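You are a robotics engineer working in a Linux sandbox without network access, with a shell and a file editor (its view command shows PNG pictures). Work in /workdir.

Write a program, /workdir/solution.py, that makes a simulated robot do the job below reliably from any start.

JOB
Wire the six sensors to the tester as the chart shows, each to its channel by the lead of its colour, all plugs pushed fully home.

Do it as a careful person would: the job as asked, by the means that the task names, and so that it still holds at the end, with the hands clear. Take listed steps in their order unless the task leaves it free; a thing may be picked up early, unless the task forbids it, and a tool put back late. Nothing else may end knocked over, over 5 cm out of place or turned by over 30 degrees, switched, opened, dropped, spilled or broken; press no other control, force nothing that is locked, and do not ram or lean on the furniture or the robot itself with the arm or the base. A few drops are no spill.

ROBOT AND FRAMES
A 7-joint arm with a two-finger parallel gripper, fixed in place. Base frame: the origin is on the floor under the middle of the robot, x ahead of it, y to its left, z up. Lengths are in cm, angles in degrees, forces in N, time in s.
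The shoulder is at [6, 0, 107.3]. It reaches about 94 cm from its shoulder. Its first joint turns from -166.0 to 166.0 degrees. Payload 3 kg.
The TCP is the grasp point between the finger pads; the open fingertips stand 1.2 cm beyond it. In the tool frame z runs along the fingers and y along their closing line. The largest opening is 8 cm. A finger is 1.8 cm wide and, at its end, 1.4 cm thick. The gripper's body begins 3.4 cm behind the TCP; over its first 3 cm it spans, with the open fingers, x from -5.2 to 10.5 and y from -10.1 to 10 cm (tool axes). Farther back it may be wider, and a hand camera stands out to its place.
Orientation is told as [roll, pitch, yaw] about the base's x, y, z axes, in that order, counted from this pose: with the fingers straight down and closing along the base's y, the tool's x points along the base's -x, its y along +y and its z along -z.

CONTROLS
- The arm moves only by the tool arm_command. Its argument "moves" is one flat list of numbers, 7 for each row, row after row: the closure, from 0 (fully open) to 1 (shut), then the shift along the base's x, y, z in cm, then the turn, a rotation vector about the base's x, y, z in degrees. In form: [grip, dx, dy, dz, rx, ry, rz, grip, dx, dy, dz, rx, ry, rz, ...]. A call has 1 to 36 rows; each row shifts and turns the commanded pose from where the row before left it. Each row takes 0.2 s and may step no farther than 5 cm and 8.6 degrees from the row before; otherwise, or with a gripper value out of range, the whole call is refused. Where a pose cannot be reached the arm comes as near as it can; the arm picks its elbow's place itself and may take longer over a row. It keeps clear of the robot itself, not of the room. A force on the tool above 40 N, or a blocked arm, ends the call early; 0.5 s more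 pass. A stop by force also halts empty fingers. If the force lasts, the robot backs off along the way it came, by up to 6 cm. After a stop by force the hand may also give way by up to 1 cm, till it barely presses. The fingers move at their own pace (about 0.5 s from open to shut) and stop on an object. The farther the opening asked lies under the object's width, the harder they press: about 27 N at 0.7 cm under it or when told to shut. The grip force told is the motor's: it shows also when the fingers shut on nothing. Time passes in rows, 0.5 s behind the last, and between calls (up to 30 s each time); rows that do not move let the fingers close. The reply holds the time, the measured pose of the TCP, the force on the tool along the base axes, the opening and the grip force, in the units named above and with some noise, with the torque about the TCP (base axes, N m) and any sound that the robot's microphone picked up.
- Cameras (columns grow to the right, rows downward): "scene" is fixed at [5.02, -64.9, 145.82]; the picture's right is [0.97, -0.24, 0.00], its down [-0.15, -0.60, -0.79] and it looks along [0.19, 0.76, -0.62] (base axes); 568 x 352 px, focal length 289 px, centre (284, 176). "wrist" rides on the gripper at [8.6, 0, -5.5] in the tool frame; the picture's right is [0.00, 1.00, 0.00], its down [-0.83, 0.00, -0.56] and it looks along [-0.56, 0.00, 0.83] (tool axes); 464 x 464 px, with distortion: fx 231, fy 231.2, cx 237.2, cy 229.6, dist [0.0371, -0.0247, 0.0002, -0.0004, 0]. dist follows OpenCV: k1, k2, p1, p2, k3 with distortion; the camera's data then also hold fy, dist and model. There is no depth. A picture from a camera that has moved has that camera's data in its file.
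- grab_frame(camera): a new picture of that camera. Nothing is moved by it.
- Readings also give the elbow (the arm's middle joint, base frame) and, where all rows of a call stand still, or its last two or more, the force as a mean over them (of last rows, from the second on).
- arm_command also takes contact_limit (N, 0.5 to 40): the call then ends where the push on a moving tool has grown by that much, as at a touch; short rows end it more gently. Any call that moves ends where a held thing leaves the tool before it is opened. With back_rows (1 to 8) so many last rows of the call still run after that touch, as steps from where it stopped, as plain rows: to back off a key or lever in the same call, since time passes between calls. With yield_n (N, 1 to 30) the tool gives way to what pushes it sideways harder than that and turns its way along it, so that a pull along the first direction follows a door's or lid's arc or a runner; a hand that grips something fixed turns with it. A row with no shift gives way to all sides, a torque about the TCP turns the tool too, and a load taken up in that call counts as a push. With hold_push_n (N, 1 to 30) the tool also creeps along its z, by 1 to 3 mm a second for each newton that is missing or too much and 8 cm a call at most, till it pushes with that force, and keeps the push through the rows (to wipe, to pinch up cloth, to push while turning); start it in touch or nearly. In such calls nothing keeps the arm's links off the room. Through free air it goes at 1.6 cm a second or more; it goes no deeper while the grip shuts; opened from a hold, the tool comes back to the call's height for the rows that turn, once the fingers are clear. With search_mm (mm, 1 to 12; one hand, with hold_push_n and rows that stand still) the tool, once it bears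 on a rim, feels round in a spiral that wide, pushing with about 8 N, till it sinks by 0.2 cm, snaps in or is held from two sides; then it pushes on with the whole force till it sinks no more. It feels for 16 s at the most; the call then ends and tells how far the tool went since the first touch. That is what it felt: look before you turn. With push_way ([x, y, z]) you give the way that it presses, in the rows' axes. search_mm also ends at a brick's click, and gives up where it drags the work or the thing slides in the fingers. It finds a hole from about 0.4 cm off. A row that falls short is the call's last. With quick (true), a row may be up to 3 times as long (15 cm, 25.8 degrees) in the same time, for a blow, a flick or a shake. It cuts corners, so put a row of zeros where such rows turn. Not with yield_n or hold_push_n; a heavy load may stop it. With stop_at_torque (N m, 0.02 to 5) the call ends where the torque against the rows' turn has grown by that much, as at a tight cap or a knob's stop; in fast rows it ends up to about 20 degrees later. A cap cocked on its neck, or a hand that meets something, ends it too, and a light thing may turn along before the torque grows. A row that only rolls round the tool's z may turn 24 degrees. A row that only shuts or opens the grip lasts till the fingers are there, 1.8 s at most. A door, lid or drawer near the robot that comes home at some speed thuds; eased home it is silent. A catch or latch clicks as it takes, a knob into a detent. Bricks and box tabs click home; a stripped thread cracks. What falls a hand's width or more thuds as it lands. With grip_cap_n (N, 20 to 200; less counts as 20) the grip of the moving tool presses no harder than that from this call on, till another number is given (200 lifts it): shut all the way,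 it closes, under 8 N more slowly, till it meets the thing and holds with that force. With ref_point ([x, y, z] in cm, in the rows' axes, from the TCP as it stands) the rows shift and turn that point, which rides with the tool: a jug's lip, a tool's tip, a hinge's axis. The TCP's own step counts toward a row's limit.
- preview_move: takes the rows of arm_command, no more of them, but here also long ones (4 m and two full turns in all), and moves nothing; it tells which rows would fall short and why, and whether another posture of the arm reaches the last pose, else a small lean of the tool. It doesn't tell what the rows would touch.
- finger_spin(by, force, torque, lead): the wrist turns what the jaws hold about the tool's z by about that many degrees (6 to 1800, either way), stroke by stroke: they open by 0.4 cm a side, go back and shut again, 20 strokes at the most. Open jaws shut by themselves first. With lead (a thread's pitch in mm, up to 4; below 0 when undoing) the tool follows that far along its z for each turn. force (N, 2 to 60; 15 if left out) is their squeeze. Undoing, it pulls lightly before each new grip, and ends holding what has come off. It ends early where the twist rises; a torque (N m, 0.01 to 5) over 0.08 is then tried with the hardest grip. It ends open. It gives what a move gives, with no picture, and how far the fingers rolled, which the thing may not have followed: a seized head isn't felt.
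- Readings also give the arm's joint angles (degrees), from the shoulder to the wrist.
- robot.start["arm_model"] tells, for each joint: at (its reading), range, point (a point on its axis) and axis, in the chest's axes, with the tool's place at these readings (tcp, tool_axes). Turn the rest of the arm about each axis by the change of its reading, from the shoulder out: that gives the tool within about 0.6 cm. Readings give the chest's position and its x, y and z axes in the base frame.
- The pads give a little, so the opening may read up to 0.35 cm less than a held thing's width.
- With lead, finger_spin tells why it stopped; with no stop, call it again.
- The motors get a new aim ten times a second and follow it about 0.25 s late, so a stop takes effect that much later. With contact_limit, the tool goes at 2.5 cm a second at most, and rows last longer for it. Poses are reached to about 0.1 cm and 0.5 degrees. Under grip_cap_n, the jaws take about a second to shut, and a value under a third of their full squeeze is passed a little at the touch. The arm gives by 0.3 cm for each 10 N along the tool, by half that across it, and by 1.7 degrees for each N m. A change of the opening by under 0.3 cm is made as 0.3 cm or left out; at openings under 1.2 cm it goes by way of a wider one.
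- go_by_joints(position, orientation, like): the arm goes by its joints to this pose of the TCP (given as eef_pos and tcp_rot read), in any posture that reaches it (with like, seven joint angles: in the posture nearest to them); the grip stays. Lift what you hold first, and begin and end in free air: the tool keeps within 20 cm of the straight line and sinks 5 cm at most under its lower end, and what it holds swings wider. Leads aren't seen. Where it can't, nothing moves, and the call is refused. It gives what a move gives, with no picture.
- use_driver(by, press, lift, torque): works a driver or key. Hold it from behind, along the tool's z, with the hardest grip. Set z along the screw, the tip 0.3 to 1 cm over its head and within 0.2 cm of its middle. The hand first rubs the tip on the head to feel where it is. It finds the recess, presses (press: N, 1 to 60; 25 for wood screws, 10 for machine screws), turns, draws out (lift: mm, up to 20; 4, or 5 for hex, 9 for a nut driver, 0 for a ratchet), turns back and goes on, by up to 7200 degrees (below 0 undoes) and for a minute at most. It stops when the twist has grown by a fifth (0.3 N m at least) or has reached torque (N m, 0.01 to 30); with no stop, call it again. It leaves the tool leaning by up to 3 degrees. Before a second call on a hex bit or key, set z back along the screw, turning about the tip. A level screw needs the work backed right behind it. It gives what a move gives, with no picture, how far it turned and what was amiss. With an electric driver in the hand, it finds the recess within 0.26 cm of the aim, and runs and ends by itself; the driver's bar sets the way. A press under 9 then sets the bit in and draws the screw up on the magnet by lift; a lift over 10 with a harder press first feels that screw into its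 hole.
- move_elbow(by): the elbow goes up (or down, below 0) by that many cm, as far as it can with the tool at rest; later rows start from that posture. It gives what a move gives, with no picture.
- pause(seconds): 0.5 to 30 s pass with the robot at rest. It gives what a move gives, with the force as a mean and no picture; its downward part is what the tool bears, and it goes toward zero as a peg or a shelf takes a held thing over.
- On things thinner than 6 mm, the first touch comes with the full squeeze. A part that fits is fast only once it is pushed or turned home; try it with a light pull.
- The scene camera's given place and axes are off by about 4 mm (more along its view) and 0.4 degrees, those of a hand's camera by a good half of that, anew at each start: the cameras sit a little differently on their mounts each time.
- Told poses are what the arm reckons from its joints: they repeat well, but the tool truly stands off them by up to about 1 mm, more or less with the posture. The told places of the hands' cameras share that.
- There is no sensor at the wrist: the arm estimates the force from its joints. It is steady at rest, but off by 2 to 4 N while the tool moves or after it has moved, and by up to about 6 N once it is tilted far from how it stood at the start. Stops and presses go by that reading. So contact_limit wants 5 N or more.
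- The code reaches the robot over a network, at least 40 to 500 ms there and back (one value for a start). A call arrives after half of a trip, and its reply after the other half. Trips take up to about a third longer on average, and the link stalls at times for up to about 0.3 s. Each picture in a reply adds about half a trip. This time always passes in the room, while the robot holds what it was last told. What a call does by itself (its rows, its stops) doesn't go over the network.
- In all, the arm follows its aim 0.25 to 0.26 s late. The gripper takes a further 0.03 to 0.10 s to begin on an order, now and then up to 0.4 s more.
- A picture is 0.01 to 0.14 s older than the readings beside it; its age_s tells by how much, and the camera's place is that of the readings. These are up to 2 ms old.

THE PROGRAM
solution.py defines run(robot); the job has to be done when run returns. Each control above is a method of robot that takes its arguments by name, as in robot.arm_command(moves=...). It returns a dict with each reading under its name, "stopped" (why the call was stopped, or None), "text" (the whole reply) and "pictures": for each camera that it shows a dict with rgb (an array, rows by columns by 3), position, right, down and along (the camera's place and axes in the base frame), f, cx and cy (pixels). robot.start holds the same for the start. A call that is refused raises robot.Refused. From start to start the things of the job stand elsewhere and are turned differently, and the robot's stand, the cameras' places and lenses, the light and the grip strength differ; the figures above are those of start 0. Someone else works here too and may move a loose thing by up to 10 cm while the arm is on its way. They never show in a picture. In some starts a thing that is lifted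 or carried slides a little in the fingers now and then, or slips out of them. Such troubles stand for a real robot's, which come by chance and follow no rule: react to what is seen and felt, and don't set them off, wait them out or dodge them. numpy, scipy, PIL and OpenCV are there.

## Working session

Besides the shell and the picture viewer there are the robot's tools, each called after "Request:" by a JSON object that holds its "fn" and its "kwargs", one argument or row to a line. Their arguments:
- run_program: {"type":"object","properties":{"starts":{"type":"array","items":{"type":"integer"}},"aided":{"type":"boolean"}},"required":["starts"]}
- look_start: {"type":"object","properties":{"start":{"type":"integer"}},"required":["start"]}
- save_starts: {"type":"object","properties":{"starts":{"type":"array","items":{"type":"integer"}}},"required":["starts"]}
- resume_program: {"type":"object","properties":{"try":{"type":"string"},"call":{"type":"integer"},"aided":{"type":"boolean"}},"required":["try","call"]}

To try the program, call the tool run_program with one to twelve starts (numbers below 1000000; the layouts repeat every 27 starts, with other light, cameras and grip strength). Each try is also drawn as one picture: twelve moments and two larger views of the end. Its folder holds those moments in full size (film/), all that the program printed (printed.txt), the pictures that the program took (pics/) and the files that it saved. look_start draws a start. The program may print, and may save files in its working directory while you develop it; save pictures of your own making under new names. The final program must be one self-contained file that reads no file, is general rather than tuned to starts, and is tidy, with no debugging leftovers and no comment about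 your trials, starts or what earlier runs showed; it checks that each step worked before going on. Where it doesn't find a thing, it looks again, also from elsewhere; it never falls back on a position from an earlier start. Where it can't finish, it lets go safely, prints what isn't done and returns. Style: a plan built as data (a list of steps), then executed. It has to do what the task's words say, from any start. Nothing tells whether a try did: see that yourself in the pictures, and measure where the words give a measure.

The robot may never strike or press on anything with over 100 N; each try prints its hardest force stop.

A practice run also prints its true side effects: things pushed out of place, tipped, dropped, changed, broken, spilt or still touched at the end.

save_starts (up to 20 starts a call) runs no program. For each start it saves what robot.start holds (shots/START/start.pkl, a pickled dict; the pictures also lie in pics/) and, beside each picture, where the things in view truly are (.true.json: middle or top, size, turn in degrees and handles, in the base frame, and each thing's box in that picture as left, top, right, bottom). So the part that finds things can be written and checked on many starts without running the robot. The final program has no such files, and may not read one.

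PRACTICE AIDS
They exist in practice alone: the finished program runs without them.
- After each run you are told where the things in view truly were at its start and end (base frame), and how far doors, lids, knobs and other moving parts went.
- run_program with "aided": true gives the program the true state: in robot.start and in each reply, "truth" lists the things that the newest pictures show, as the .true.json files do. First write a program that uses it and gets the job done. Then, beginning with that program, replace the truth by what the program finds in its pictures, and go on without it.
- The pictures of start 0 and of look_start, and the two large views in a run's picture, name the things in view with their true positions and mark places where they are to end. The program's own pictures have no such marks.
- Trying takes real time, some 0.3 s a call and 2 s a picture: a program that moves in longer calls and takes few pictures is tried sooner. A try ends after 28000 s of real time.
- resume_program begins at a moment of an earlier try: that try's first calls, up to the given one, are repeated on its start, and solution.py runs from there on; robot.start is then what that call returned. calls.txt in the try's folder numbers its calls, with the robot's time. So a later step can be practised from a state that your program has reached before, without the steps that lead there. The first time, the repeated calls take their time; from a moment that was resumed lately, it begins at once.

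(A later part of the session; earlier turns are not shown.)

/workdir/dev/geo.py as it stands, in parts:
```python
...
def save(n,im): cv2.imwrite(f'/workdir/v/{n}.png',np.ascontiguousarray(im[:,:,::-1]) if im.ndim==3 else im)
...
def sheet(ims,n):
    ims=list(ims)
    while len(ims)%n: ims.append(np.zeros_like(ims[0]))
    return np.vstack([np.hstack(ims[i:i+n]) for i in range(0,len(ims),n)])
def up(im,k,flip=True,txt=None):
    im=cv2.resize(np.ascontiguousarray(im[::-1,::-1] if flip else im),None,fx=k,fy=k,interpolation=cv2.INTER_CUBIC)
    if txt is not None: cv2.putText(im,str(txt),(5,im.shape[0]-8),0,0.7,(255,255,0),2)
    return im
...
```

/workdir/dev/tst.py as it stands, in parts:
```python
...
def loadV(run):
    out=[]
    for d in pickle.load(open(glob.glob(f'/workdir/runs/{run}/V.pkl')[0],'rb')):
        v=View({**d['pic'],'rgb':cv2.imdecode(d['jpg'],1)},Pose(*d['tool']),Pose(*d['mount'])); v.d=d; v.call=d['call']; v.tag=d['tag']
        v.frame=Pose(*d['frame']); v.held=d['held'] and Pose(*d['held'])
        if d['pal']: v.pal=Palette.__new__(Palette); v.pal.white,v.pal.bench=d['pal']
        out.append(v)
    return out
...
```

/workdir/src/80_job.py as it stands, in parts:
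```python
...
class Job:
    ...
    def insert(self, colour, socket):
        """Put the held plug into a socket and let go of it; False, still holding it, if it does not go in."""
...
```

Request:
{"fn": "run_program", "kwargs": {
  "starts": [1003,2017,3040,4009,5121,6234,7777,8100,9058,10432,11519,12666],
  "aided": true
}}

```text
start 1003: the program ran to its end; ended at 815 s after 272 calls; force stops 0; side effects: none; picture: runs/015_start1003/film.png
truly, at the start (base frame, cm): yellow lead middle [15.8, 46.5, 74.4]; yellow plug middle [22.5, 57.0, 74.7], turned -48.0 degrees; yellow plug middle [27.1, 51.8, 74.7], turned -49.0 degrees; blue lead middle [12.9, 63.4, 74.3]; red lead middle [43.0, 30.3, 74.3]; red plug middle [41.6, 42.7, 74.7], turned -10.0 degrees; red plug middle [48.5, 41.5, 74.7], turned -10.0 degrees; purple lead middle [23.4, 50.1, 74.3]; purple plug middle [31.6, 59.5, 74.7], turned -57.0 degrees; purple plug middle [35.4, 53.7, 74.7], turned -57.0 degrees; white lead middle [53.4, 8.7, 74.3]; white plug middle [56.6, 20.8, 74.7], turned -31.0 degrees; white plug middle [62.5, 17.2, 74.7], turned -31.0 degrees; orange lead middle [45.3, 16.5, 74.3]; orange plug middle [48.1, 28.7, 74.7], turned -28.0 degrees; orange plug middle [54.2, 25.3, 74.7], turned -29.0 degrees
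truly, at the end (base frame, cm): yellow lead middle [23.3, 58.3, 75.7]; yellow plug middle [22.5, 73.6, 78.2], turned -45.0 degrees; yellow plug middle [38.1, 58.0, 78.2], turned -46.0 degrees; blue lead middle [28.5, 53.4, 76.5]; blue plug middle [44.4, 51.7, 78.2], turned -45.0 degrees; blue plug middle [27.2, 68.9, 78.2], turned 135.0 degrees; red lead middle [32.1, 49.3, 75.7]; red plug middle [31.9, 64.2, 78.2], turned -45.0 degrees; red plug middle [47.5, 48.6, 78.2], turned -45.0 degrees; purple lead middle [44.0, 39.3, 76.4]; purple plug middle [60.0, 36.1, 78.2], turned -46.0 degrees; purple plug middle [41.3, 54.8, 78.2], turned 135.0 degrees; white lead middle [51.8, 28.7, 76.3]; white plug middle [64.7, 31.4, 78.2], turned 135.0 degrees; white plug middle [53.7, 42.4, 78.2], turned -45.0 degrees; orange lead middle [53.5, 29.3, 75.8]

start 2017: the program ran to its end; ended at 838 s after 292 calls; force stops 0; side effects: none; picture: runs/015_start2017/film.png
truly, at the start (base frame, cm): yellow lead middle [6.6, 53.8, 74.4]; yellow plug middle [11.4, 65.2, 74.7], turned -39.0 degrees; yellow plug middle [16.9, 60.8, 74.7], turned -40.0 degrees; blue lead middle [-3.8, 65.0, 74.3]; blue plug middle [2.6, 75.7, 74.7], turned -47.0 degrees; blue plug middle [7.4, 70.6, 74.7], turned -47.0 degrees; red lead middle [31.9, 36.2, 74.3]; red plug middle [36.4, 47.8, 74.7], turned -37.0 degrees; red plug middle [42.0, 43.6, 74.7], turned -37.0 degrees; purple lead middle [13.6, 57.7, 74.3]; purple plug middle [22.6, 66.3, 74.7], turned -62.0 degrees; purple plug middle [25.8, 60.1, 74.7], turned -62.0 degrees; white lead middle [55.3, 13.4, 74.3]; white plug middle [56.3, 25.8, 74.7], turned -21.0 degrees; white plug middle [62.8, 23.2, 74.7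], turned -21.0 degrees; orange lead middle [46.5, 29.7, 74.3]
truly, at the end (base frame, cm): yellow lead middle [16.3, 65.4, 75.6]; yellow plug middle [15.5, 80.7, 78.2], turned -45.0 degrees; yellow plug middle [31.1, 65.0, 78.2], turned -46.0 degrees; blue lead middle [21.5, 60.5, 76.5]; blue plug middle [37.3, 58.8, 78.2], turned -45.0 degrees; blue plug middle [20.1, 76.0, 78.2], turned 135.0 degrees; red lead middle [25.0, 56.4, 75.8]; red plug middle [24.8, 71.3, 78.2], turned -45.0 degrees; red plug middle [40.4, 55.7, 78.2], turned -45.0 degrees; purple lead middle [37.1, 45.7, 75.6]; purple plug middle [34.2, 61.9, 78.2], turned -44.0 degrees; purple plug middle [52.9, 43.2, 78.2], turned -45.0 degrees; white lead middle [43.8, 36.5, 75.8]; white plug middle [46.7, 49.5, 78.2], turned -45.0 degrees; white plug middle [57.6, 38.5, 78.2], turned -45.0 degrees; orange lead middle [46.5, 36.3, 75.7]

start 3040: the program ran to its end; ended at 760 s after 281 calls; force stops 0; side effects: none; picture: runs/015_start3040/film.png
truly, at the start (base frame, cm): yellow lead middle [9.9, 49.0, 74.3]; yellow plug middle [12.0, 61.3, 74.7], turned -26.0 degrees; yellow plug middle [18.3, 58.2, 74.7], turned -26.0 degrees; blue lead middle [5.6, 65.7, 74.3]; blue plug middle [14.8, 74.1, 74.7], turned -31.0 degrees; red lead middle [34.1, 38.9, 74.3]; red plug middle [38.2, 50.7, 74.7], turned -35.0 degrees; red plug middle [43.9, 46.7, 74.7], turned -35.0 degrees; purple lead middle [20.6, 57.9, 74.3]; purple plug middle [22.2, 70.9, 74.7], turned -48.0 degrees; purple plug middle [26.9, 65.7, 74.7], turned -48.0 degrees; white lead middle [48.8, 23.3, 74.3]; white plug middle [57.2, 32.5, 74.7], turned -59.0 degrees; white plug middle [60.8, 26.6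, 74.7], turned -59.0 degrees; orange lead middle [37.8, 26.5, 74.3]; orange plug middle [46.2, 35.7, 74.7], turned -59.0 degrees
truly, at the end (base frame, cm): yellow lead middle [15.9, 66.1, 75.7]; yellow plug middle [31.0, 65.0, 78.2], turned -45.0 degrees; yellow plug middle [15.4, 80.6, 78.1], turned 135.0 degrees; blue lead middle [21.8, 60.0, 76.1]; blue plug middle [20.1, 76.0, 78.2], turned -45.0 degrees; blue plug middle [37.3, 58.8, 78.2], turned -45.0 degrees; red lead middle [25.1, 56.3, 75.6]; red plug middle [24.8, 71.3, 78.2], turned -44.0 degrees; red plug middle [40.4, 55.7, 78.1], turned -45.0 degrees; purple lead middle [37.9, 45.5, 75.8]; purple plug middle [34.2, 61.9, 78.1], turned -44.0 degrees; purple plug middle [52.9, 43.2, 78.2], turned -46.0 degrees; white lead middle [46.1, 35.6, 76.6]; white plug middle [57.6, 38.5, 78.1], turned 135.0 degrees; white plug middle [46.6, 49.5, 78.2], turned -45.0 degrees; orange lead middle [45.9, 36.3, 78.1]

start 4009: the program ran to its end; ended at 784 s after 285 calls; force stops 0; side effects: none; picture: runs/015_start4009/film.png
truly, at the start (base frame, cm): yellow lead middle [25.2, 60.1, 74.3]; yellow plug middle [33.9, 68.9, 74.7], turned -61.0 degrees; yellow plug middle [37.3, 62.8, 74.7], turned -61.0 degrees; blue lead middle [18.3, 57.6, 74.4]; blue plug middle [24.8, 68.4, 74.7], turned -46.0 degrees; blue plug middle [29.3, 63.1, 74.7], turned -49.0 degrees; red lead middle [45.4, 42.9, 74.3]; red plug middle [54.3, 51.7, 74.7], turned -62.0 degrees; red plug middle [57.6, 45.5, 74.7], turned -62.0 degrees; purple lead middle [34.4, 46.2, 74.3]; purple plug middle [41.0, 56.8, 74.7], turned -48.0 degrees; purple plug middle [45.6, 51.5, 74.7], turned -48.0 degrees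; white lead middle [61.7, 26.0, 74.3]; white plug middle [72.6, 31.8, 74.7], turned -77.0 degrees; white plug middle [74.1, 24.9, 74.7], turned -77.0 degrees; orange lead middle [52.0, 25.1, 74.4]
truly, at the end (base frame, cm): yellow lead middle [29.9, 66.0, 76.1]; yellow plug middle [45.2, 65.0, 78.2], turned -45.0 degrees; yellow plug middle [29.6, 80.7, 78.2], turned 135.0 degrees; blue lead middle [35.6, 60.5, 76.0]; blue plug middle [51.4, 58.8, 78.2], turned -46.0 degrees; blue plug middle [34.3, 76.0, 78.2], turned 135.0 degrees; red lead middle [39.8, 56.4, 76.9]; red plug middle [38.9, 71.3, 78.2], turned -72.0 degrees; red plug middle [54.6, 55.7, 78.2], turned -45.0 degrees; purple lead middle [50.7, 46.1, 75.9]; purple plug middle [48.3, 61.9, 78.2], turned -45.0 degrees; purple plug middle [67.0, 43.2, 78.2], turned -46.0 degrees; white lead middle [59.0, 35.7, 76.2]; white plug middle [71.7, 38.5, 78.2], turned 135.0 degrees; white plug middle [60.8, 49.5, 78.2], turned -45.0 degrees; orange lead middle [60.6, 36.7, 75.9]

start 5121: the program ran to its end; ended at 791 s after 293 calls; force stops 0; side effects: none; picture: runs/015_start5121/film.png
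truly, at the start (base frame, cm): yellow lead middle [8.6, 55.3, 74.3]; yellow plug middle [17.8, 63.6, 74.7], turned -64.0 degrees; yellow plug middle [20.9, 57.4, 74.7], turned -64.0 degrees; blue lead middle [-7.7, 61.7, 74.3]; blue plug middle [3.2, 67.8, 74.7], turned -77.0 degrees; blue plug middle [4.7, 61.0, 74.7], turned -77.0 degrees; red lead middle [33.2, 34.8, 74.3]; red plug middle [39.2, 45.7, 74.7], turned -45.0 degrees; red plug middle [44.2, 40.8, 74.7], turned -45.0 degrees; purple lead middle [22.6, 46.0, 74.3]; purple plug middle [30.9, 55.3, 74.7], turned -58.0 degrees; purple plug middle [34.6, 49.3, 74.7], turned -58.0 degrees; white lead middle [43.0, 10.7, 74.3]; white plug middle [52.3, 19.0, 74.7], turned -65.0 degrees; white plug middle [55.3, 12.7, 74.7], turned -65.0 degrees; orange lead middle [38.8, 24.7, 74.3]
truly, at the end (base frame, cm): yellow lead middle [16.5, 58.1, 75.8]; yellow plug middle [15.5, 73.6, 78.2], turned -52.0 degrees; yellow plug middle [31.1, 58.0, 78.2], turned -45.0 degrees; blue lead middle [21.9, 52.9, 76.0]; blue plug middle [20.1, 68.9, 78.2], turned -45.0 degrees; blue plug middle [37.3, 51.7, 78.2], turned -45.0 degrees; red lead middle [25.5, 48.9, 75.7]; red plug middle [24.8, 64.3, 78.2], turned -45.0 degrees; red plug middle [40.4, 48.6, 78.2], turned -45.0 degrees; purple lead middle [37.0, 38.6, 75.9]; purple plug middle [52.9, 36.1, 78.2], turned -47.0 degrees; purple plug middle [34.2, 54.7, 78.2], turned 137.0 degrees; white lead middle [43.9, 29.2, 76.0]; white plug middle [46.7, 42.4, 78.2], turned -45.0 degrees; white plug middle [57.6, 31.4, 78.2], turned -45.0 degrees; orange lead middle [46.4, 29.3, 75.7]

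start 6234: the program ran to its end; ended at 765 s after 274 calls; force stops 0; side effects: none; picture: runs/015_start6234/film.png
truly, at the start (base frame, cm): yellow lead middle [14.1, 54.7, 74.5]; yellow plug middle [21.2, 64.4, 74.7], turned -56.0 degrees; yellow plug middle [26.7, 58.5, 74.7], turned -60.0 degrees; blue lead middle [9.9, 61.9, 74.4]; blue plug middle [13.6, 74.2, 74.7], turned -30.0 degrees; blue plug middle [18.3, 70.3, 74.7], turned -29.0 degrees; red lead middle [30.1, 40.7, 74.3]; red plug middle [37.0, 51.1, 74.7], turned -50.0 degrees; red plug middle [41.5, 45.8, 74.7], turned -50.0 degrees; purple lead middle [25.5, 54.5, 74.3]; purple plug middle [31.9, 65.3, 74.7], turned -50.0 degrees; purple plug middle [36.5, 60.0, 74.7], turned -49.0 degrees; white lead middle [62.9, 6.6, 74.3]; white plug middle [62.7, 19.0, 74.7], turned -16.0 degrees; white plug middle [69.4, 17.1, 74.7], turned -16.0 degrees; orange lead middle [54.2, 23.8, 74.3]
truly, at the end (base frame, cm): yellow lead middle [27.0, 61.7, 75.8]; yellow plug middle [26.0, 77.1, 78.2], turned -45.0 degrees; yellow plug middle [41.7, 61.5, 78.2], turned -45.0 degrees; blue lead middle [32.0, 57.0, 75.9]; blue plug middle [30.7, 72.5, 78.2], turned -45.0 degrees; blue plug middle [47.9, 55.3, 78.2], turned -45.0 degrees; red lead middle [35.6, 53.0, 75.8]; red plug middle [35.4, 67.8, 78.2], turned -45.0 degrees; red plug middle [51.0, 52.2, 78.2], turned -45.0 degrees; purple lead middle [47.8, 42.3, 76.3]; purple plug middle [63.5, 39.7, 78.2], turned 135.0 degrees; purple plug middle [44.8, 58.4, 78.2], turned -45.0 degrees; white lead middle [54.4, 33.0, 75.8]; white plug middle [57.2, 46.0, 78.2], turned -45.0 degrees; white plug middle [68.2, 35.0, 78.2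], turned -45.0 degrees; orange lead middle [57.1, 32.8, 75.7]

start 7777: the program ran to its end; ended at 942 s after 319 calls; force stops 0; side effects: none; picture: runs/015_start7777/film.png
truly, at the start (base frame, cm): yellow lead middle [57.4, 40.5, 74.4]; yellow plug middle [69.8, 40.2, 74.7], turned -107.0 degrees; yellow plug middle [67.8, 33.6, 74.7], turned -108.0 degrees; blue lead middle [60.0, 47.1, 74.4]; blue plug middle [68.3, 56.2, 74.7], turned -60.0 degrees; blue plug middle [72.2, 50.4, 74.7], turned -60.0 degrees; red lead middle [55.8, 10.5, 74.5]; red plug middle [68.2, 9.1, 74.7], turned -117.0 degrees; red plug middle [65.0, 2.9, 74.7], turned -117.0 degrees; purple lead middle [50.1, 21.5, 74.3]; purple plug middle [62.3, 18.9, 74.7], turned -119.0 degrees; purple plug middle [58.9, 12.7, 74.7], turned -119.0 degrees; white lead middle [57.8, -26.1, 74.3]; white plug middle [69.2, -21.0, 74.7], turned -82.0 degrees; white plug middle [70.1, -28.0, 74.7], turned -82.0 degrees; orange lead middle [45.8, 6.9, 74.3]
truly, at the end (base frame, cm): yellow lead middle [62.6, 34.9, 75.8]; yellow plug middle [72.9, 46.1, 78.3], turned -90.0 degrees; yellow plug middle [73.0, 24.0, 78.2], turned -91.0 degrees; blue lead middle [63.1, 28.2, 77.8]; blue plug middle [73.0, 15.2, 78.2], turned -90.0 degrees; blue plug middle [73.0, 39.5, 78.2], turned 90.0 degrees; red lead middle [62.8, 20.8, 75.6]; red plug middle [73.0, 32.9, 78.2], turned -90.0 degrees; red plug middle [73.0, 10.8, 78.2], turned -91.0 degrees; purple lead middle [63.7, 6.5, 76.1]; purple plug middle [73.0, -6.9, 78.2], turned -90.0 degrees; purple plug middle [72.9, 19.6, 78.1], turned 90.0 degrees; white lead middle [61.9, -5.6, 75.6]; white plug middle [73.0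, 2.0, 78.2], turned -90.0 degrees; white plug middle [73.0, -13.5, 78.2], turned -90.0 degrees; orange lead middle [63.4, -6.5, 76.0]

start 8100: the program ran to its end; ended at 782 s after 283 calls; force stops 0; side effects: none; picture: runs/015_start8100/film.png
truly, at the start (base frame, cm): yellow lead middle [58.3, 37.2, 74.3]; yellow plug middle [70.1, 39.4, 74.7], turned -89.0 degrees; yellow plug middle [70.2, 32.4, 74.7], turned -89.0 degrees; blue lead middle [58.9, 52.9, 74.3]; blue plug middle [68.5, 60.7, 74.7], turned -67.0 degrees; blue plug middle [71.3, 54.2, 74.7], turned -67.0 degrees; red lead middle [52.3, 20.0, 74.3]; red plug middle [64.5, 17.1, 74.7], turned -119.0 degrees; red plug middle [61.0, 11.0, 74.7], turned -119.0 degrees; purple lead middle [50.4, 31.1, 74.3]; purple plug middle [62.9, 32.0, 74.7], turned -102.0 degrees; purple plug middle [61.3, 25.2, 74.7], turned -102.0 degrees; white lead middle [58.1, -20.4, 74.3]; white plug middle [67.4, -12.1, 74.7], turned -64.0 degrees; white plug middle [70.4, -18.4, 74.7], turned -64.0 degrees; orange lead middle [43.0, 5.0, 74.2]
truly, at the end (base frame, cm): yellow lead middle [62.7, 40.4, 75.6]; yellow plug middle [73.0, 51.1, 78.2], turned -90.0 degrees; yellow plug middle [73.0, 29.0, 78.2], turned -91.0 degrees; blue lead middle [63.0, 32.6, 76.5]; blue plug middle [73.0, 20.2, 78.2], turned -90.0 degrees; blue plug middle [73.0, 44.5, 78.2], turned 90.0 degrees; red lead middle [62.6, 26.5, 75.8]; red plug middle [73.0, 37.9, 78.2], turned -90.0 degrees; red plug middle [73.0, 15.8, 78.2], turned -91.0 degrees; purple lead middle [63.5, 10.9, 75.8]; purple plug middle [73.0, 24.6, 78.2], turned -90.0 degrees; purple plug middle [73.0, -1.9, 78.2], turned -91.0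 degrees; white lead middle [61.9, -0.5, 75.6]; white plug middle [73.0, 7.0, 78.2], turned -90.0 degrees; white plug middle [73.0, -8.5, 78.2], turned -90.0 degrees; orange lead middle [63.5, -1.5, 76.0]

start 9058: the program ran to its end; ended at 1042 s after 332 calls; force stops 0; side effects: none; picture: runs/015_start9058/film.png
truly, at the start (base frame, cm): yellow lead middle [25.1, 60.1, 74.3]; yellow plug middle [33.9, 69.0, 74.7], turned -61.0 degrees; yellow plug middle [37.3, 62.8, 74.7], turned -61.0 degrees; blue lead middle [18.3, 57.6, 74.4]; blue plug middle [24.8, 68.4, 74.7], turned -46.0 degrees; blue plug middle [29.3, 63.1, 74.7], turned -49.0 degrees; red lead middle [45.4, 42.9, 74.3]; red plug middle [54.3, 51.7, 74.7], turned -62.0 degrees; red plug middle [57.6, 45.5, 74.7], turned -62.0 degrees; purple lead middle [34.3, 46.2, 74.3]; purple plug middle [40.9, 56.8, 74.7], turned -48.0 degrees; purple plug middle [45.6, 51.6, 74.7], turned -48.0 degrees; white lead middle [61.7, 26.0, 74.3]; white plug middle [72.6, 31.8, 74.7], turned -77.0 degrees; white plug middle [74.1, 25.0, 74.7], turned -77.0 degrees; orange lead middle [52.0, 25.2, 74.4]
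truly, at the end (base frame, cm): yellow lead middle [30.1, 67.2, 77.7]; yellow plug middle [29.5, 80.6, 78.2], turned -45.0 degrees; yellow plug middle [45.2, 65.0, 78.2], turned -45.0 degrees; blue lead middle [35.7, 60.5, 75.9]; blue plug middle [51.4, 58.8, 78.2], turned -45.0 degrees; blue plug middle [34.2, 76.0, 78.2], turned 135.0 degrees; red lead middle [39.2, 56.7, 76.1]; red plug middle [38.9, 71.3, 78.2], turned -45.0 degrees; red plug middle [54.5, 55.7, 78.2], turned -45.0 degrees; purple lead middle [51.7, 45.4, 76.0]; purple plug middle [48.4, 61.8, 78.2], turned -42.0 degrees; purple plug middle [67.1, 43.2, 78.2], turned -45.0 degrees; white lead middle [59.1, 35.6, 75.7]; white plug middle [71.7, 38.5, 78.2], turned 135.0 degrees; white plug middle [60.8, 49.5, 78.2], turned -45.0 degrees; orange lead middle [60.1, 36.7, 76.2]

start 10432: the program ran to its end; ended at 978 s after 315 calls; force stops 0; side effects: none; picture: runs/015_start10432/film.png
truly, at the start (base frame, cm): yellow lead middle [12.3, 59.7, 74.3]; yellow plug middle [19.4, 70.2, 74.7], turned -50.0 degrees; yellow plug middle [23.5, 64.5, 74.7], turned -53.0 degrees; blue lead middle [9.0, 69.8, 74.3]; red lead middle [41.7, 41.8, 74.3]; red plug middle [50.0, 51.1, 74.7], turned -58.0 degrees; red plug middle [53.7, 45.2, 74.7], turned -58.0 degrees; purple lead middle [29.9, 41.2, 74.3]; purple plug middle [33.1, 53.2, 74.7], turned -31.0 degrees; purple plug middle [39.1, 49.6, 74.7], turned -31.0 degrees; white lead middle [52.6, 22.6, 74.3]; white plug middle [63.1, 29.2, 74.7], turned -75.0 degrees; white plug middle [65.0, 22.5, 74.7], turned -75.0 degrees; orange lead middle [35.0, 30.6, 74.3]; orange plug middle [45.7, 37.0, 74.7], turned -75.0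 degrees; orange plug middle [47.5, 30.2, 74.7], turned -75.0 degrees
truly, at the end (base frame, cm): yellow lead middle [23.3, 65.3, 75.7]; yellow plug middle [22.5, 80.7, 78.2], turned -45.0 degrees; yellow plug middle [38.1, 65.1, 78.2], turned -45.0 degrees; blue lead middle [29.0, 61.9, 78.5]; blue plug middle [27.2, 76.0, 78.1], turned -45.0 degrees; blue plug middle [44.3, 58.8, 78.2], turned 134.0 degrees; red lead middle [32.5, 56.0, 75.7]; red plug middle [31.8, 71.3, 78.2], turned -45.0 degrees; red plug middle [47.5, 55.7, 78.2], turned -45.0 degrees; purple lead middle [44.0, 46.3, 76.0]; purple plug middle [60.0, 43.2, 78.2], turned -45.0 degrees; purple plug middle [41.3, 61.9, 78.2], turned 136.0 degrees; white lead middle [51.8, 35.7, 76.4]; white plug middle [64.7, 38.5, 78.2], turned 135.0 degrees; white plug middle [53.7, 49.5, 78.2], turned -45.0 degrees; orange lead middle [53.3, 36.3, 75.9]

start 11519: the program ran to its end; ended at 961 s after 333 calls; force stops 0; side effects: none; picture: runs/015_start11519/film.png
truly, at the start (base frame, cm): yellow lead middle [12.4, 37.4, 74.3]; yellow plug middle [10.8, 49.7, 74.7], turned -9.0 degrees; yellow plug middle [17.8, 48.6, 74.7], turned -9.0 degrees; blue lead middle [-2.4, 75.1, 74.3]; blue plug middle [9.0, 80.0, 74.7], turned -83.0 degrees; blue plug middle [9.9, 73.1, 74.7], turned -83.0 degrees; red lead middle [29.1, 31.7, 74.3]; red plug middle [36.0, 42.1, 74.7], turned -50.0 degrees; red plug middle [40.5, 36.7, 74.7], turned -50.0 degrees; purple lead middle [24.7, 40.8, 74.3]; purple plug middle [29.3, 52.4, 74.7], turned -38.0 degrees; purple plug middle [34.8, 48.0, 74.7], turned -38.0 degrees; white lead middle [47.7, 12.4, 74.4]; white plug middle [55.0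, 22.4, 74.7], turned -50.0 degrees; white plug middle [59.3, 16.9, 74.7], turned -54.0 degrees; orange lead middle [41.0, 18.1, 74.4]
truly, at the end (base frame, cm): yellow lead middle [19.1, 61.1, 75.7]; yellow plug middle [15.5, 73.6, 78.2], turned -45.0 degrees; yellow plug middle [31.1, 58.0, 78.2], turned -45.0 degrees; blue lead middle [22.1, 52.6, 76.8]; blue plug middle [20.1, 68.9, 78.2], turned -45.0 degrees; blue plug middle [37.3, 51.7, 78.2], turned -45.0 degrees; red lead middle [24.8, 50.2, 76.2]; red plug middle [40.4, 48.6, 78.2], turned -45.0 degrees; red plug middle [24.8, 64.3, 78.2], turned 135.0 degrees; purple lead middle [37.1, 38.7, 75.7]; purple plug middle [34.2, 54.8, 78.2], turned -45.0 degrees; purple plug middle [52.9, 36.1, 78.2], turned -45.0 degrees; white lead middle [44.8, 28.6, 76.4]; white plug middle [57.6, 31.4, 78.2], turned 135.0 degrees; white plug middle [46.6, 42.4, 78.2], turned -45.0 degrees; orange lead middle [46.2, 29.6, 75.7]

start 12666: the program ran to its end; ended at 794 s after 283 calls; force stops 0; side effects: none; picture: runs/015_start12666/film.png
truly, at the start (base frame, cm): yellow lead middle [18.1, 52.3, 74.3]; yellow plug middle [25.2, 62.5, 74.7], turned -51.0 degrees; yellow plug middle [29.6, 57.1, 74.7], turned -51.0 degrees; blue lead middle [13.3, 65.5, 74.3]; blue plug middle [14.6, 77.9, 74.7], turned -22.0 degrees; blue plug middle [21.1, 75.2, 74.7], turned -22.0 degrees; red lead middle [46.8, 37.5, 74.3]; red plug middle [52.3, 48.8, 74.7], turned -42.0 degrees; red plug middle [57.5, 44.1, 74.7], turned -42.0 degrees; purple lead middle [35.2, 49.4, 74.3]; purple plug middle [39.8, 61.0, 74.7], turned -38.0 degrees; purple plug middle [45.3, 56.6, 74.7], turned -38.0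 degrees; white lead middle [59.4, 11.6, 74.3]; white plug middle [65.3, 22.6, 74.7], turned -45.0 degrees; white plug middle [70.3, 17.7, 74.7], turned -45.0 degrees; orange lead middle [53.6, 20.6, 74.3]
truly, at the end (base frame, cm): yellow lead middle [26.9, 61.8, 75.6]; yellow plug middle [26.1, 77.1, 78.2], turned -45.0 degrees; yellow plug middle [41.7, 61.5, 78.2], turned -45.0 degrees; blue lead middle [32.0, 56.9, 76.9]; blue plug middle [47.9, 55.3, 78.2], turned -45.0 degrees; blue plug middle [30.7, 72.5, 78.2], turned 135.0 degrees; red lead middle [35.6, 52.9, 75.8]; red plug middle [35.4, 67.8, 78.2], turned -45.0 degrees; red plug middle [51.0, 52.2, 78.2], turned -45.0 degrees; purple lead middle [47.7, 42.7, 75.8]; purple plug middle [63.5, 39.7, 78.2], turned -45.0 degrees; purple plug middle [44.8, 58.4, 78.2], turned 135.0 degrees; white lead middle [55.4, 32.1, 76.5]; white plug middle [68.2, 35.0, 78.2], turned 135.0 degrees; white plug middle [57.3, 45.9, 78.2], turned -45.0 degrees; orange lead middle [56.9, 33.4, 76.2]
```

```bash
cd /workdir; dev/sm 015 900
```

```text
015_start1003 ['272', '814.5']  ybrypbrowpwo x -1.57..-1.54 
  109 PURPLE; 118 * connect T(-18.0,8.5,49.0 y0 l0) F[-0.6,1.1,-0.7] gap 1.30 g45 thud; 
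015_start2017 ['292', '838.0']  ybrypbr-wpw- x -1.56..-1.38 
  67 YELLOW; 91 survey([yellow]); gj; 98 G(P(-21.0,39.4 y70) -5.6 c5.7 y85 l5); 103 * take T(-22.3,33.9,1.5 y85 l5) F[-1.4,-1.1,1.0] gap 0.28 g28; 103 free_place P(-10.0,43.4 y35); 105 * lay_down T(-13.5,40.1,2.6 y50 l5) F[-1.2,-2.2,3.3] gap 0.28 g28 touch; 116 hold[-0.27, 0.18, 8.64, 0.87]; 
015_start3040 ['281', '760.1']  ybrypbrowpwo x -1.60..-1.47 
  25 PURPLE; gj; 42 hold[0.04, -0.13, -5.34, 0.92]; 
  65 YELLOW; gj; 105 seated(yellow,0) -> 0.12; 
  105 RED; gj; 145 seated(red,6) -> 0.15; 145 regrip(6); 148 * regrip T(-2.2,-2.2,5.0 y0 l20) F[0.3,-0.7,-1.0] gap 1.31 g32; 
  156 WHITE; 171 hold[-0.06, -0.13, -4.69, 0.8]; 
015_start4009 ['285', '784.1']  ybrypbr-wpw- x -1.55..-1.46 
  109 PURPLE; 124 hold[0.09, -0.1, -5.1, 0.91]; 
  225 RED; 229 G(P(-4.6,-4.8 y-16) -5.7 c5.7 y-14 l5); 234 * take T(-10.1,-3.2,1.5 y-14 l5) F[-0.4,-0.7,2.0] gap 0.20 g43; 234 free_place P(-18.0,5.1 y-8); 
015_start5121 ['293', '791.4']  ybrypbrowpw- x -1.61..-1.46 
  113 YELLOW; gj; 146 hold[-0.11, 0.09, 5.45, 0.88]; 
  153 RED; 157 G(P(-4.4,-3.4 y0) -5.7 c5.8 y1 l5); 162 * take T(-10.1,-3.4,1.4 y1 l5) F[-1.0,-0.9,0.2] gap 0.29 g29; 162 free_place P(-24.0,-17.4 y0); 163 * lay_down T(-16.6,-8.6,7.1 y1 l6) F[4.3,-0.1,-1.0] gap 0.29 g29 touch; 163 sink(); 
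015_start6234 ['274', '764.7']  ybrypbrowpwo x -1.66..-1.52 
015_start7777 ['319', '941.4']  ybrypbrowpwo x -1.65..-1.51 
  187 PURPLE; 202 hold[0.11, -0.13, -4.11, 0.91]; gj; 
  227 BLUE; 237 * hoist T(-7.1,40.4,45.1 y41 l35) F[0.0,-1.7,-3.7] gap 1.29 g34 touch; 237 hoist() -> False; 237 sink(); 238 * sink T(-11.1,40.5,3.1 y41 l15) F[-0.3,-0.7,2.4] gap 1.27 g34 touch; 242 survey([blue]); 259 survey -> False; 261 G(P(-10.2,41.0 y20) -10.1 c6.4 y-6 l5); 266 * take T(-20.5,39.8,1.4 y-6 l5) F[-0.7,-2.1,-0.4] gap 0.29 g34; 266 free_place P(-14.0,47.0 y10); 
015_start8100 ['283', '782.3']  ybrypbrowpwo x -1.65..-1.50 
  103 ORANGE; gj; 143 seated(orange,11) -> 0.09; 
  223 BLUE; 227 G(P(-5.9,42.5 y25) -7.2 c5.9 y25 l5); 232 * take T(-12.7,39.9,1.5 y25 l5) F[-1.2,0.6,1.0] gap 0.30 g37; 232 free_place P(-12.0,38.5 y13); 251 hold[0.01, -0.11, -6.85, 0.84]; 
015_start9058 ['332', '1042.1']  ybrypbr-wpw- x -1.63..-1.47 
  65 YELLOW; 76 * connect T(-18.8,43.8,48.9 y42 l20) F[-0.5,1.0,-0.2] gap 1.30 g38 thud; gj; 
  181 BLUE; 183 G(P(-13.2,27.9 y33) -0.8 c3.5 y13 l20); 189 * hoist T(-3.3,27.6,17.9 y29 l37) F[-0.1,0.5,-6.3] gap 1.33 g38 touch; 189 hoist() -> False; 189 sink(); 190 * sink T(-10.9,27.4,17.6 y29 l15) F[4.3,0.8,-7.8] gap 1.33 g38 touch; 195 G(P(-10.5,27.7 y13) -12.1 c6.5 y11 l5); 200 * take T(-22.2,25.1,1.5 y11 l5) F[-0.8,0.4,0.1] gap 0.25 g38; 200 free_place P(-10.0,21.7 y6); 
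  242 RED; 246 G(P(-4.6,-4.8 y-15) -5.7 c5.8 y-15 l5); 251 * take T(-10.1,-3.2,1.5 y-15 l5) F[-0.8,-0.6,0.6] gap 0.28 g38; 251 free_place P(-18.0,7.1 y-7); 263 * hoist T(-6.9,8.1,43.5 y15 l36) F[0.4,-1.7,-0.1] gap 1.30 g38 touch; 263 hoist() -> False; 263 sink(); 270 G(P(-9.9,1.1 y23) -4.1 c5.9 y25 l5); 275 * take T(-13.7,-0.5,1.4 y25 l5) F[-1.1,0.3,0.5] gap 0.34 g38; 275 free_place P(-10.0,-4.8 y12); 276 * lay_down T(
015_start10432 ['315', '977.7']  ybrypbrowpwo x -1.60..-1.52 
  65 YELLOW; gj; 91 G(P(-21.7,39.5 y89) -0.1 c3.3 y119 l20); 
  143 ORANGE; 161 push(11) -> False; 161 withdraw(11); 166 * insert T(-2.0,-33.0,5.2 y-1 l16) F[-7.8,-1.4,1.8] gap 1.31 g31 snap  [0.49, 0.64, 0.21]; 
  186 WHITE; 203 hold[-0.12, -0.04, -8.72, 0.8]; 
  226 BLUE; 241 hold[0.11, -0.49, -13.34, 0.91]; 241 measure_hold False; 241 insert -> False; 241 free_place P(-22.0,0.2 y0); 260 hold[0.17, -0.25, -23.8, 0.88]; 260 measure_hold False; 260 insert -> False; 260 free_place P(-22.0,0.2 y0); gj; 267 * connect T(-16.4,29.9,12.1 y-0 l-5) F[1.8,0.5,0.8] gap 2.79 g0 thud; 
015_start11519 ['333', '960.7']  ybrypbr-wpw- x -1.61..-1.53 
  29 YELLOW; gj; 42 * connect T(-18.0,7.5,49.0 y1 l1) OOR; 42 J[-2,-35,53,112,28,90,0]; 44 * connect T(-18.0,7.6,49.0 y1 l0) OOR; 44 J[-2,-35,53,112,28,90,1]; gj; 57 survey([yellow]); 62 G(P(-24.2,8.1 y-98) -4.0 c6.5 y61 l5); 67 * take T(-23.1,12.0,1.4 y62 l5) F[0.9,-0.3,0.6] gap 0.25 g38; 67 free_place P(-20.0,14.1 y-49); 73 G(P(-23.7,14.0 y-114) -7.2 c6.0 y174 l5); 78 * take T(-17.9,19.4,1.4 y174 l5) F[0.3,0.7,0.2] gap 0.31 g39; 78 free_place P(-18.0,18.0 y-114); gj; 86 G(P(-19.1,19.2 y-129) -7.0 c6.1 y153 l5); 91 * take T(-12.2,22.7,1.4 y153 l5) F[1.5,-0.1,-0.1] gap 0.31 g38; 91 free_place P(-22.0,25.2 y-129); gj; 
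  113 ORANGE; 121 * hoist T(-7.2,-16.2,45.0 y-5 l36) OOR; 121 J[164,36,-129,134,47,41,-32]; 121 hoist() -> False; 121 sink(); gj; 130 G(P(-11.0,-16.1 y-9) -0.4 c6.0 y-9 l20); 143 hold[-0.22, 0.3, 9.81, 0.88]; 
  166 PURPLE; 181 hold[0.07, -0.05, -5.02, 0.92]; 
015_start12666 ['283', '793.5']  ybrypbrowpwo x -1.61..-1.51 
  69 YELLOW; 87 push(3) -> False; 87 withdraw(3); 92 * insert T(-2.2,11.0,5.3 y-0 l14 r-1) F[-9.3,-1.2,1.5] gap 1.32 g26  [0.37, 0.37, 0.2]; gj; 102 G(P(-22.3,38.1 y86) -0.1 c5.2 y116 l20); 
```

```bash
cd /workdir && python3 - <<'E'
import re,glob,numpy as np
R=[]
for d in sorted(glob.glob('runs/01[345]*')):
    L=open(d+'/j.txt').read().split('\n')[:-1]
    J=[[int(x) for x in re.search(r'\[([-\d, ]+)\] d',l)[1].split(',')] for l in L]
    for i,l in enumerate(L):
        if l.split()[1]=='hoist' and L[i-1].split()[1]!='hoist' and ',49.' in l or (l.split()[1]=='hoist' and ',50.' in l):
            R.append((J[i-1],J[i],J[i+1],J[i+2],J[i+5],d[5:],l.split()[0]))
print(len(R))
a=np.array([[r[k][2] for k in range(5)] for r in R]); b=np.array([[r[k][1] for k in range(5)] for r in R])
print('|j3| pct',np.percentile(abs(a),[50,75,90,97,100],axis=0).round()); print('j2',np.percentile(b,[0,25,50,75,100],axis=0))
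for r in R:
    if max(abs(r[k][2]) for k in range(5))>75: print(str([x[:3] for x in r[:5]]).replace(' ',''),r[5],r[6])
E
awk '$1>=113 && $1<=126 || $1>=39&&$1<=48' runs/015_start11519/j.txt | sed 's/ d\[.*//; s/arm_c //; s/, /,/g'; grep -n "out of reach" runs/015_start11519/calls.txt | cut -c1-400 | head -3
```

```text
184
|j3| pct [[ 12.  26.  22.  28.  19.]
 [ 18.  37.  34.  40.  31.]
 [ 24.  49.  47.  53.  43.]
 [ 29.  60.  59.  77. 120.]
 [ 37. 121. 134. 137. 133.]]
j2 [[ 30.   -35.   -35.   -47.   -49.  ]
 [ 36.   -15.   -16.   -24.25  20.  ]
 [ 40.    -7.    -8.   -13.    26.  ]
 [ 46.     6.    -2.     7.    31.  ]
 [ 69.    43.    37.    46.    47.  ]]
[[93,34,-12],[-34,22,118],[-45,22,131],[-25,-6,120],[-55,-33,132]] 013_start32 35
[[-8,32,30],[140,22,-121],[143,37,-123],[120,28,-120],[106,36,-58]] 013_start34 83
[[87,35,-12],[-37,13,113],[-48,17,124],[-68,-47,137],[-62,-38,131]] 013_start34 161
[[14,34,10],[86,-14,-59],[93,-23,-51],[92,-12,-82],[82,28,-45]] 014_start39 193
[[89,35,-18],[-2,-14,67],[-7,-25,59],[5,-36,43],[-56,-49,133]] 014_start41 73
[[4,35,37],[91,-35,-42],[99,-32,-36],[79,-41,-49],[164,-32,-117]] 014_start44 83
[[98,33,-19],[-36,22,119],[-51,24,134],[-42,-18,133],[-60,-29,133]] 014_start44 205
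[[87,34,-31],[-8,-11,60],[-14,-12,65],[-42,-25,115],[-69,-44,126]] 015_start10432 253
[[78,32,-7],[10,-25,53],[-2,-35,53],[-2,-35,53],[-50,-36,123]] 015_start11519 39
39 hoist T(-7.97,13.61,50.02 y31 l35 r-0) [10,-25,53,120,37,45,-30]
40 connect T(-17.97,6.84,49.00 y-0 l-0 r0) [-2,-35,53,112,27,91,1]
42 connect T(-18.01,7.46,48.99 y1 l1 r0) [-2,-35,53,112,28,90,0]
43 connect T(-17.99,7.45,48.97 y1 l0 r0) [-2,-35,53,112,28,90,0]
44 connect T(-17.98,7.57,48.96 y1 l0 r0) [-2,-35,53,112,28,90,1]
45 connect T(-16.09,10.93,9.06 y0 l-8 r0) [-50,-36,123,129,47,49,-6]
47 insert T(-3.60,10.97,5.15 y-0 l20 r0) [-63,-49,137,117,70,18,-22]
48 push T(-1.94,10.97,5.16 y0 l20 r-0) [-64,-51,136,114,68,21,-20]
114 connect T(-7.54,-15.78,11.97 y0 l-5 r0) [57,19,-15,128,8,39,-9]
116 take T(-14.04,-16.27,8.67 y27 l20 r0) [28,15,19,146,68,4,-94]
118 take T(-13.94,-16.27,3.05 y27 l20 r0) [17,30,30,136,93,-4,-124]
119 take T(-13.94,-16.19,1.60 y27 l20 r0) [22,32,25,133,104,-3,-134]
120 take T(-13.93,-16.19,1.60 y27 l20 r0) [22,32,25,133,104,-3,-134]
121 hoist T(-7.22,-16.18,44.98 y-5 l36 r0) [164,36,-129,134,47,41,-32]
122 sink T(-10.97,-16.20,1.98 y-5 l15 r-0) [103,48,-50,133,98,28,-67]
123 connect T(-10.97,-16.19,1.93 y-5 l15 r-0) [103,48,-50,133,98,28,-67]
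124 connect T(-11.02,-16.18,4.89 y-5 l15 r-0) [105,43,-54,136,91,27,-64]
125 connect T(-13.98,-15.91,22.04 y-5 l15 r-0) [147,35,-102,148,59,38,-41]
126 connect go_by T(-6.43,-16.54,26.05 y-4 l0 r-0) [45,3,-5,125,0,51,0]
```

```bash
cd /workdir && rm -f v/a.png; python3 - <<'E'
import sys; sys.path.insert(0,'dev')
from tst import *
ims=[]
for run,calls in (('015_start7777',(229,231,242,244,261)),('015_start9058',(183,195,257,268,270))):
    V=loadV(run)
    for c in calls:
        v=min(V,key=lambda v:abs(v.call-c)); ims.append(up(v.rgb[:424],0.8,txt=f'{run[9:]}/{v.call}'))
save('a',sheet(ims,5))
E
dev/lg 015_start9058 262 285 | cut -c1-120 | grep -v "fit_\|still_l"; awk '$1>=236 && $1<=238' runs/015_start7777/j.txt
```

```text
262   * take T(-19.18,8.04,1.54 y23 l20) F[-1.7,0.7,-2.3] gap 1.36 g38
263   * hoist T(-6.92,8.07,43.46 y15 l36) F[0.4,-1.7,-0.1] gap 1.30 g38  touch
263  hoist() -> False
263  sink()
270  take(red,G(P(-9.95,1.14 y23) -4.1 c5.9 y25 l5))
275   * take T(-13.74,-0.51,1.39 y25 l5) F[-1.1,0.3,0.5] gap 0.34 g38
275  lay_down(red,P(-9.95,1.14 y23))
275   free_place(red,P(-9.95,1.14 y23)) -> P(-10.00,-4.86 y12)
276   * lay_down T(-11.97,-4.35,6.99 y14 l6) F[0.7,4.0,-1.9] gap 0.31 g38  touch
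276   sink()
281  take(red,G(P(-7.76,-3.58 y10) -0.4 c0.2 y0 l20))
236 take arm_c T(-7.85,40.45,1.86 y26 l20 r-0) [40, 66, 2, 68, -16, 28, 27] d[-0.02, -0.0, 0.08] 0.0 F5
237 hoist arm_c T(-7.14,40.44,45.11 y41 l35 r-0) [29, 31, 17, 71, -12, 44, 6] d[0.86, -0.01, -4.89] 0.2 F4
238 sink arm_c T(-11.06,40.54,3.09 y41 l15 r0) [35, 61, 11, 74, -17, 32, 11] d[-0.06, 0.1, 1.09] 0.3 F3
```

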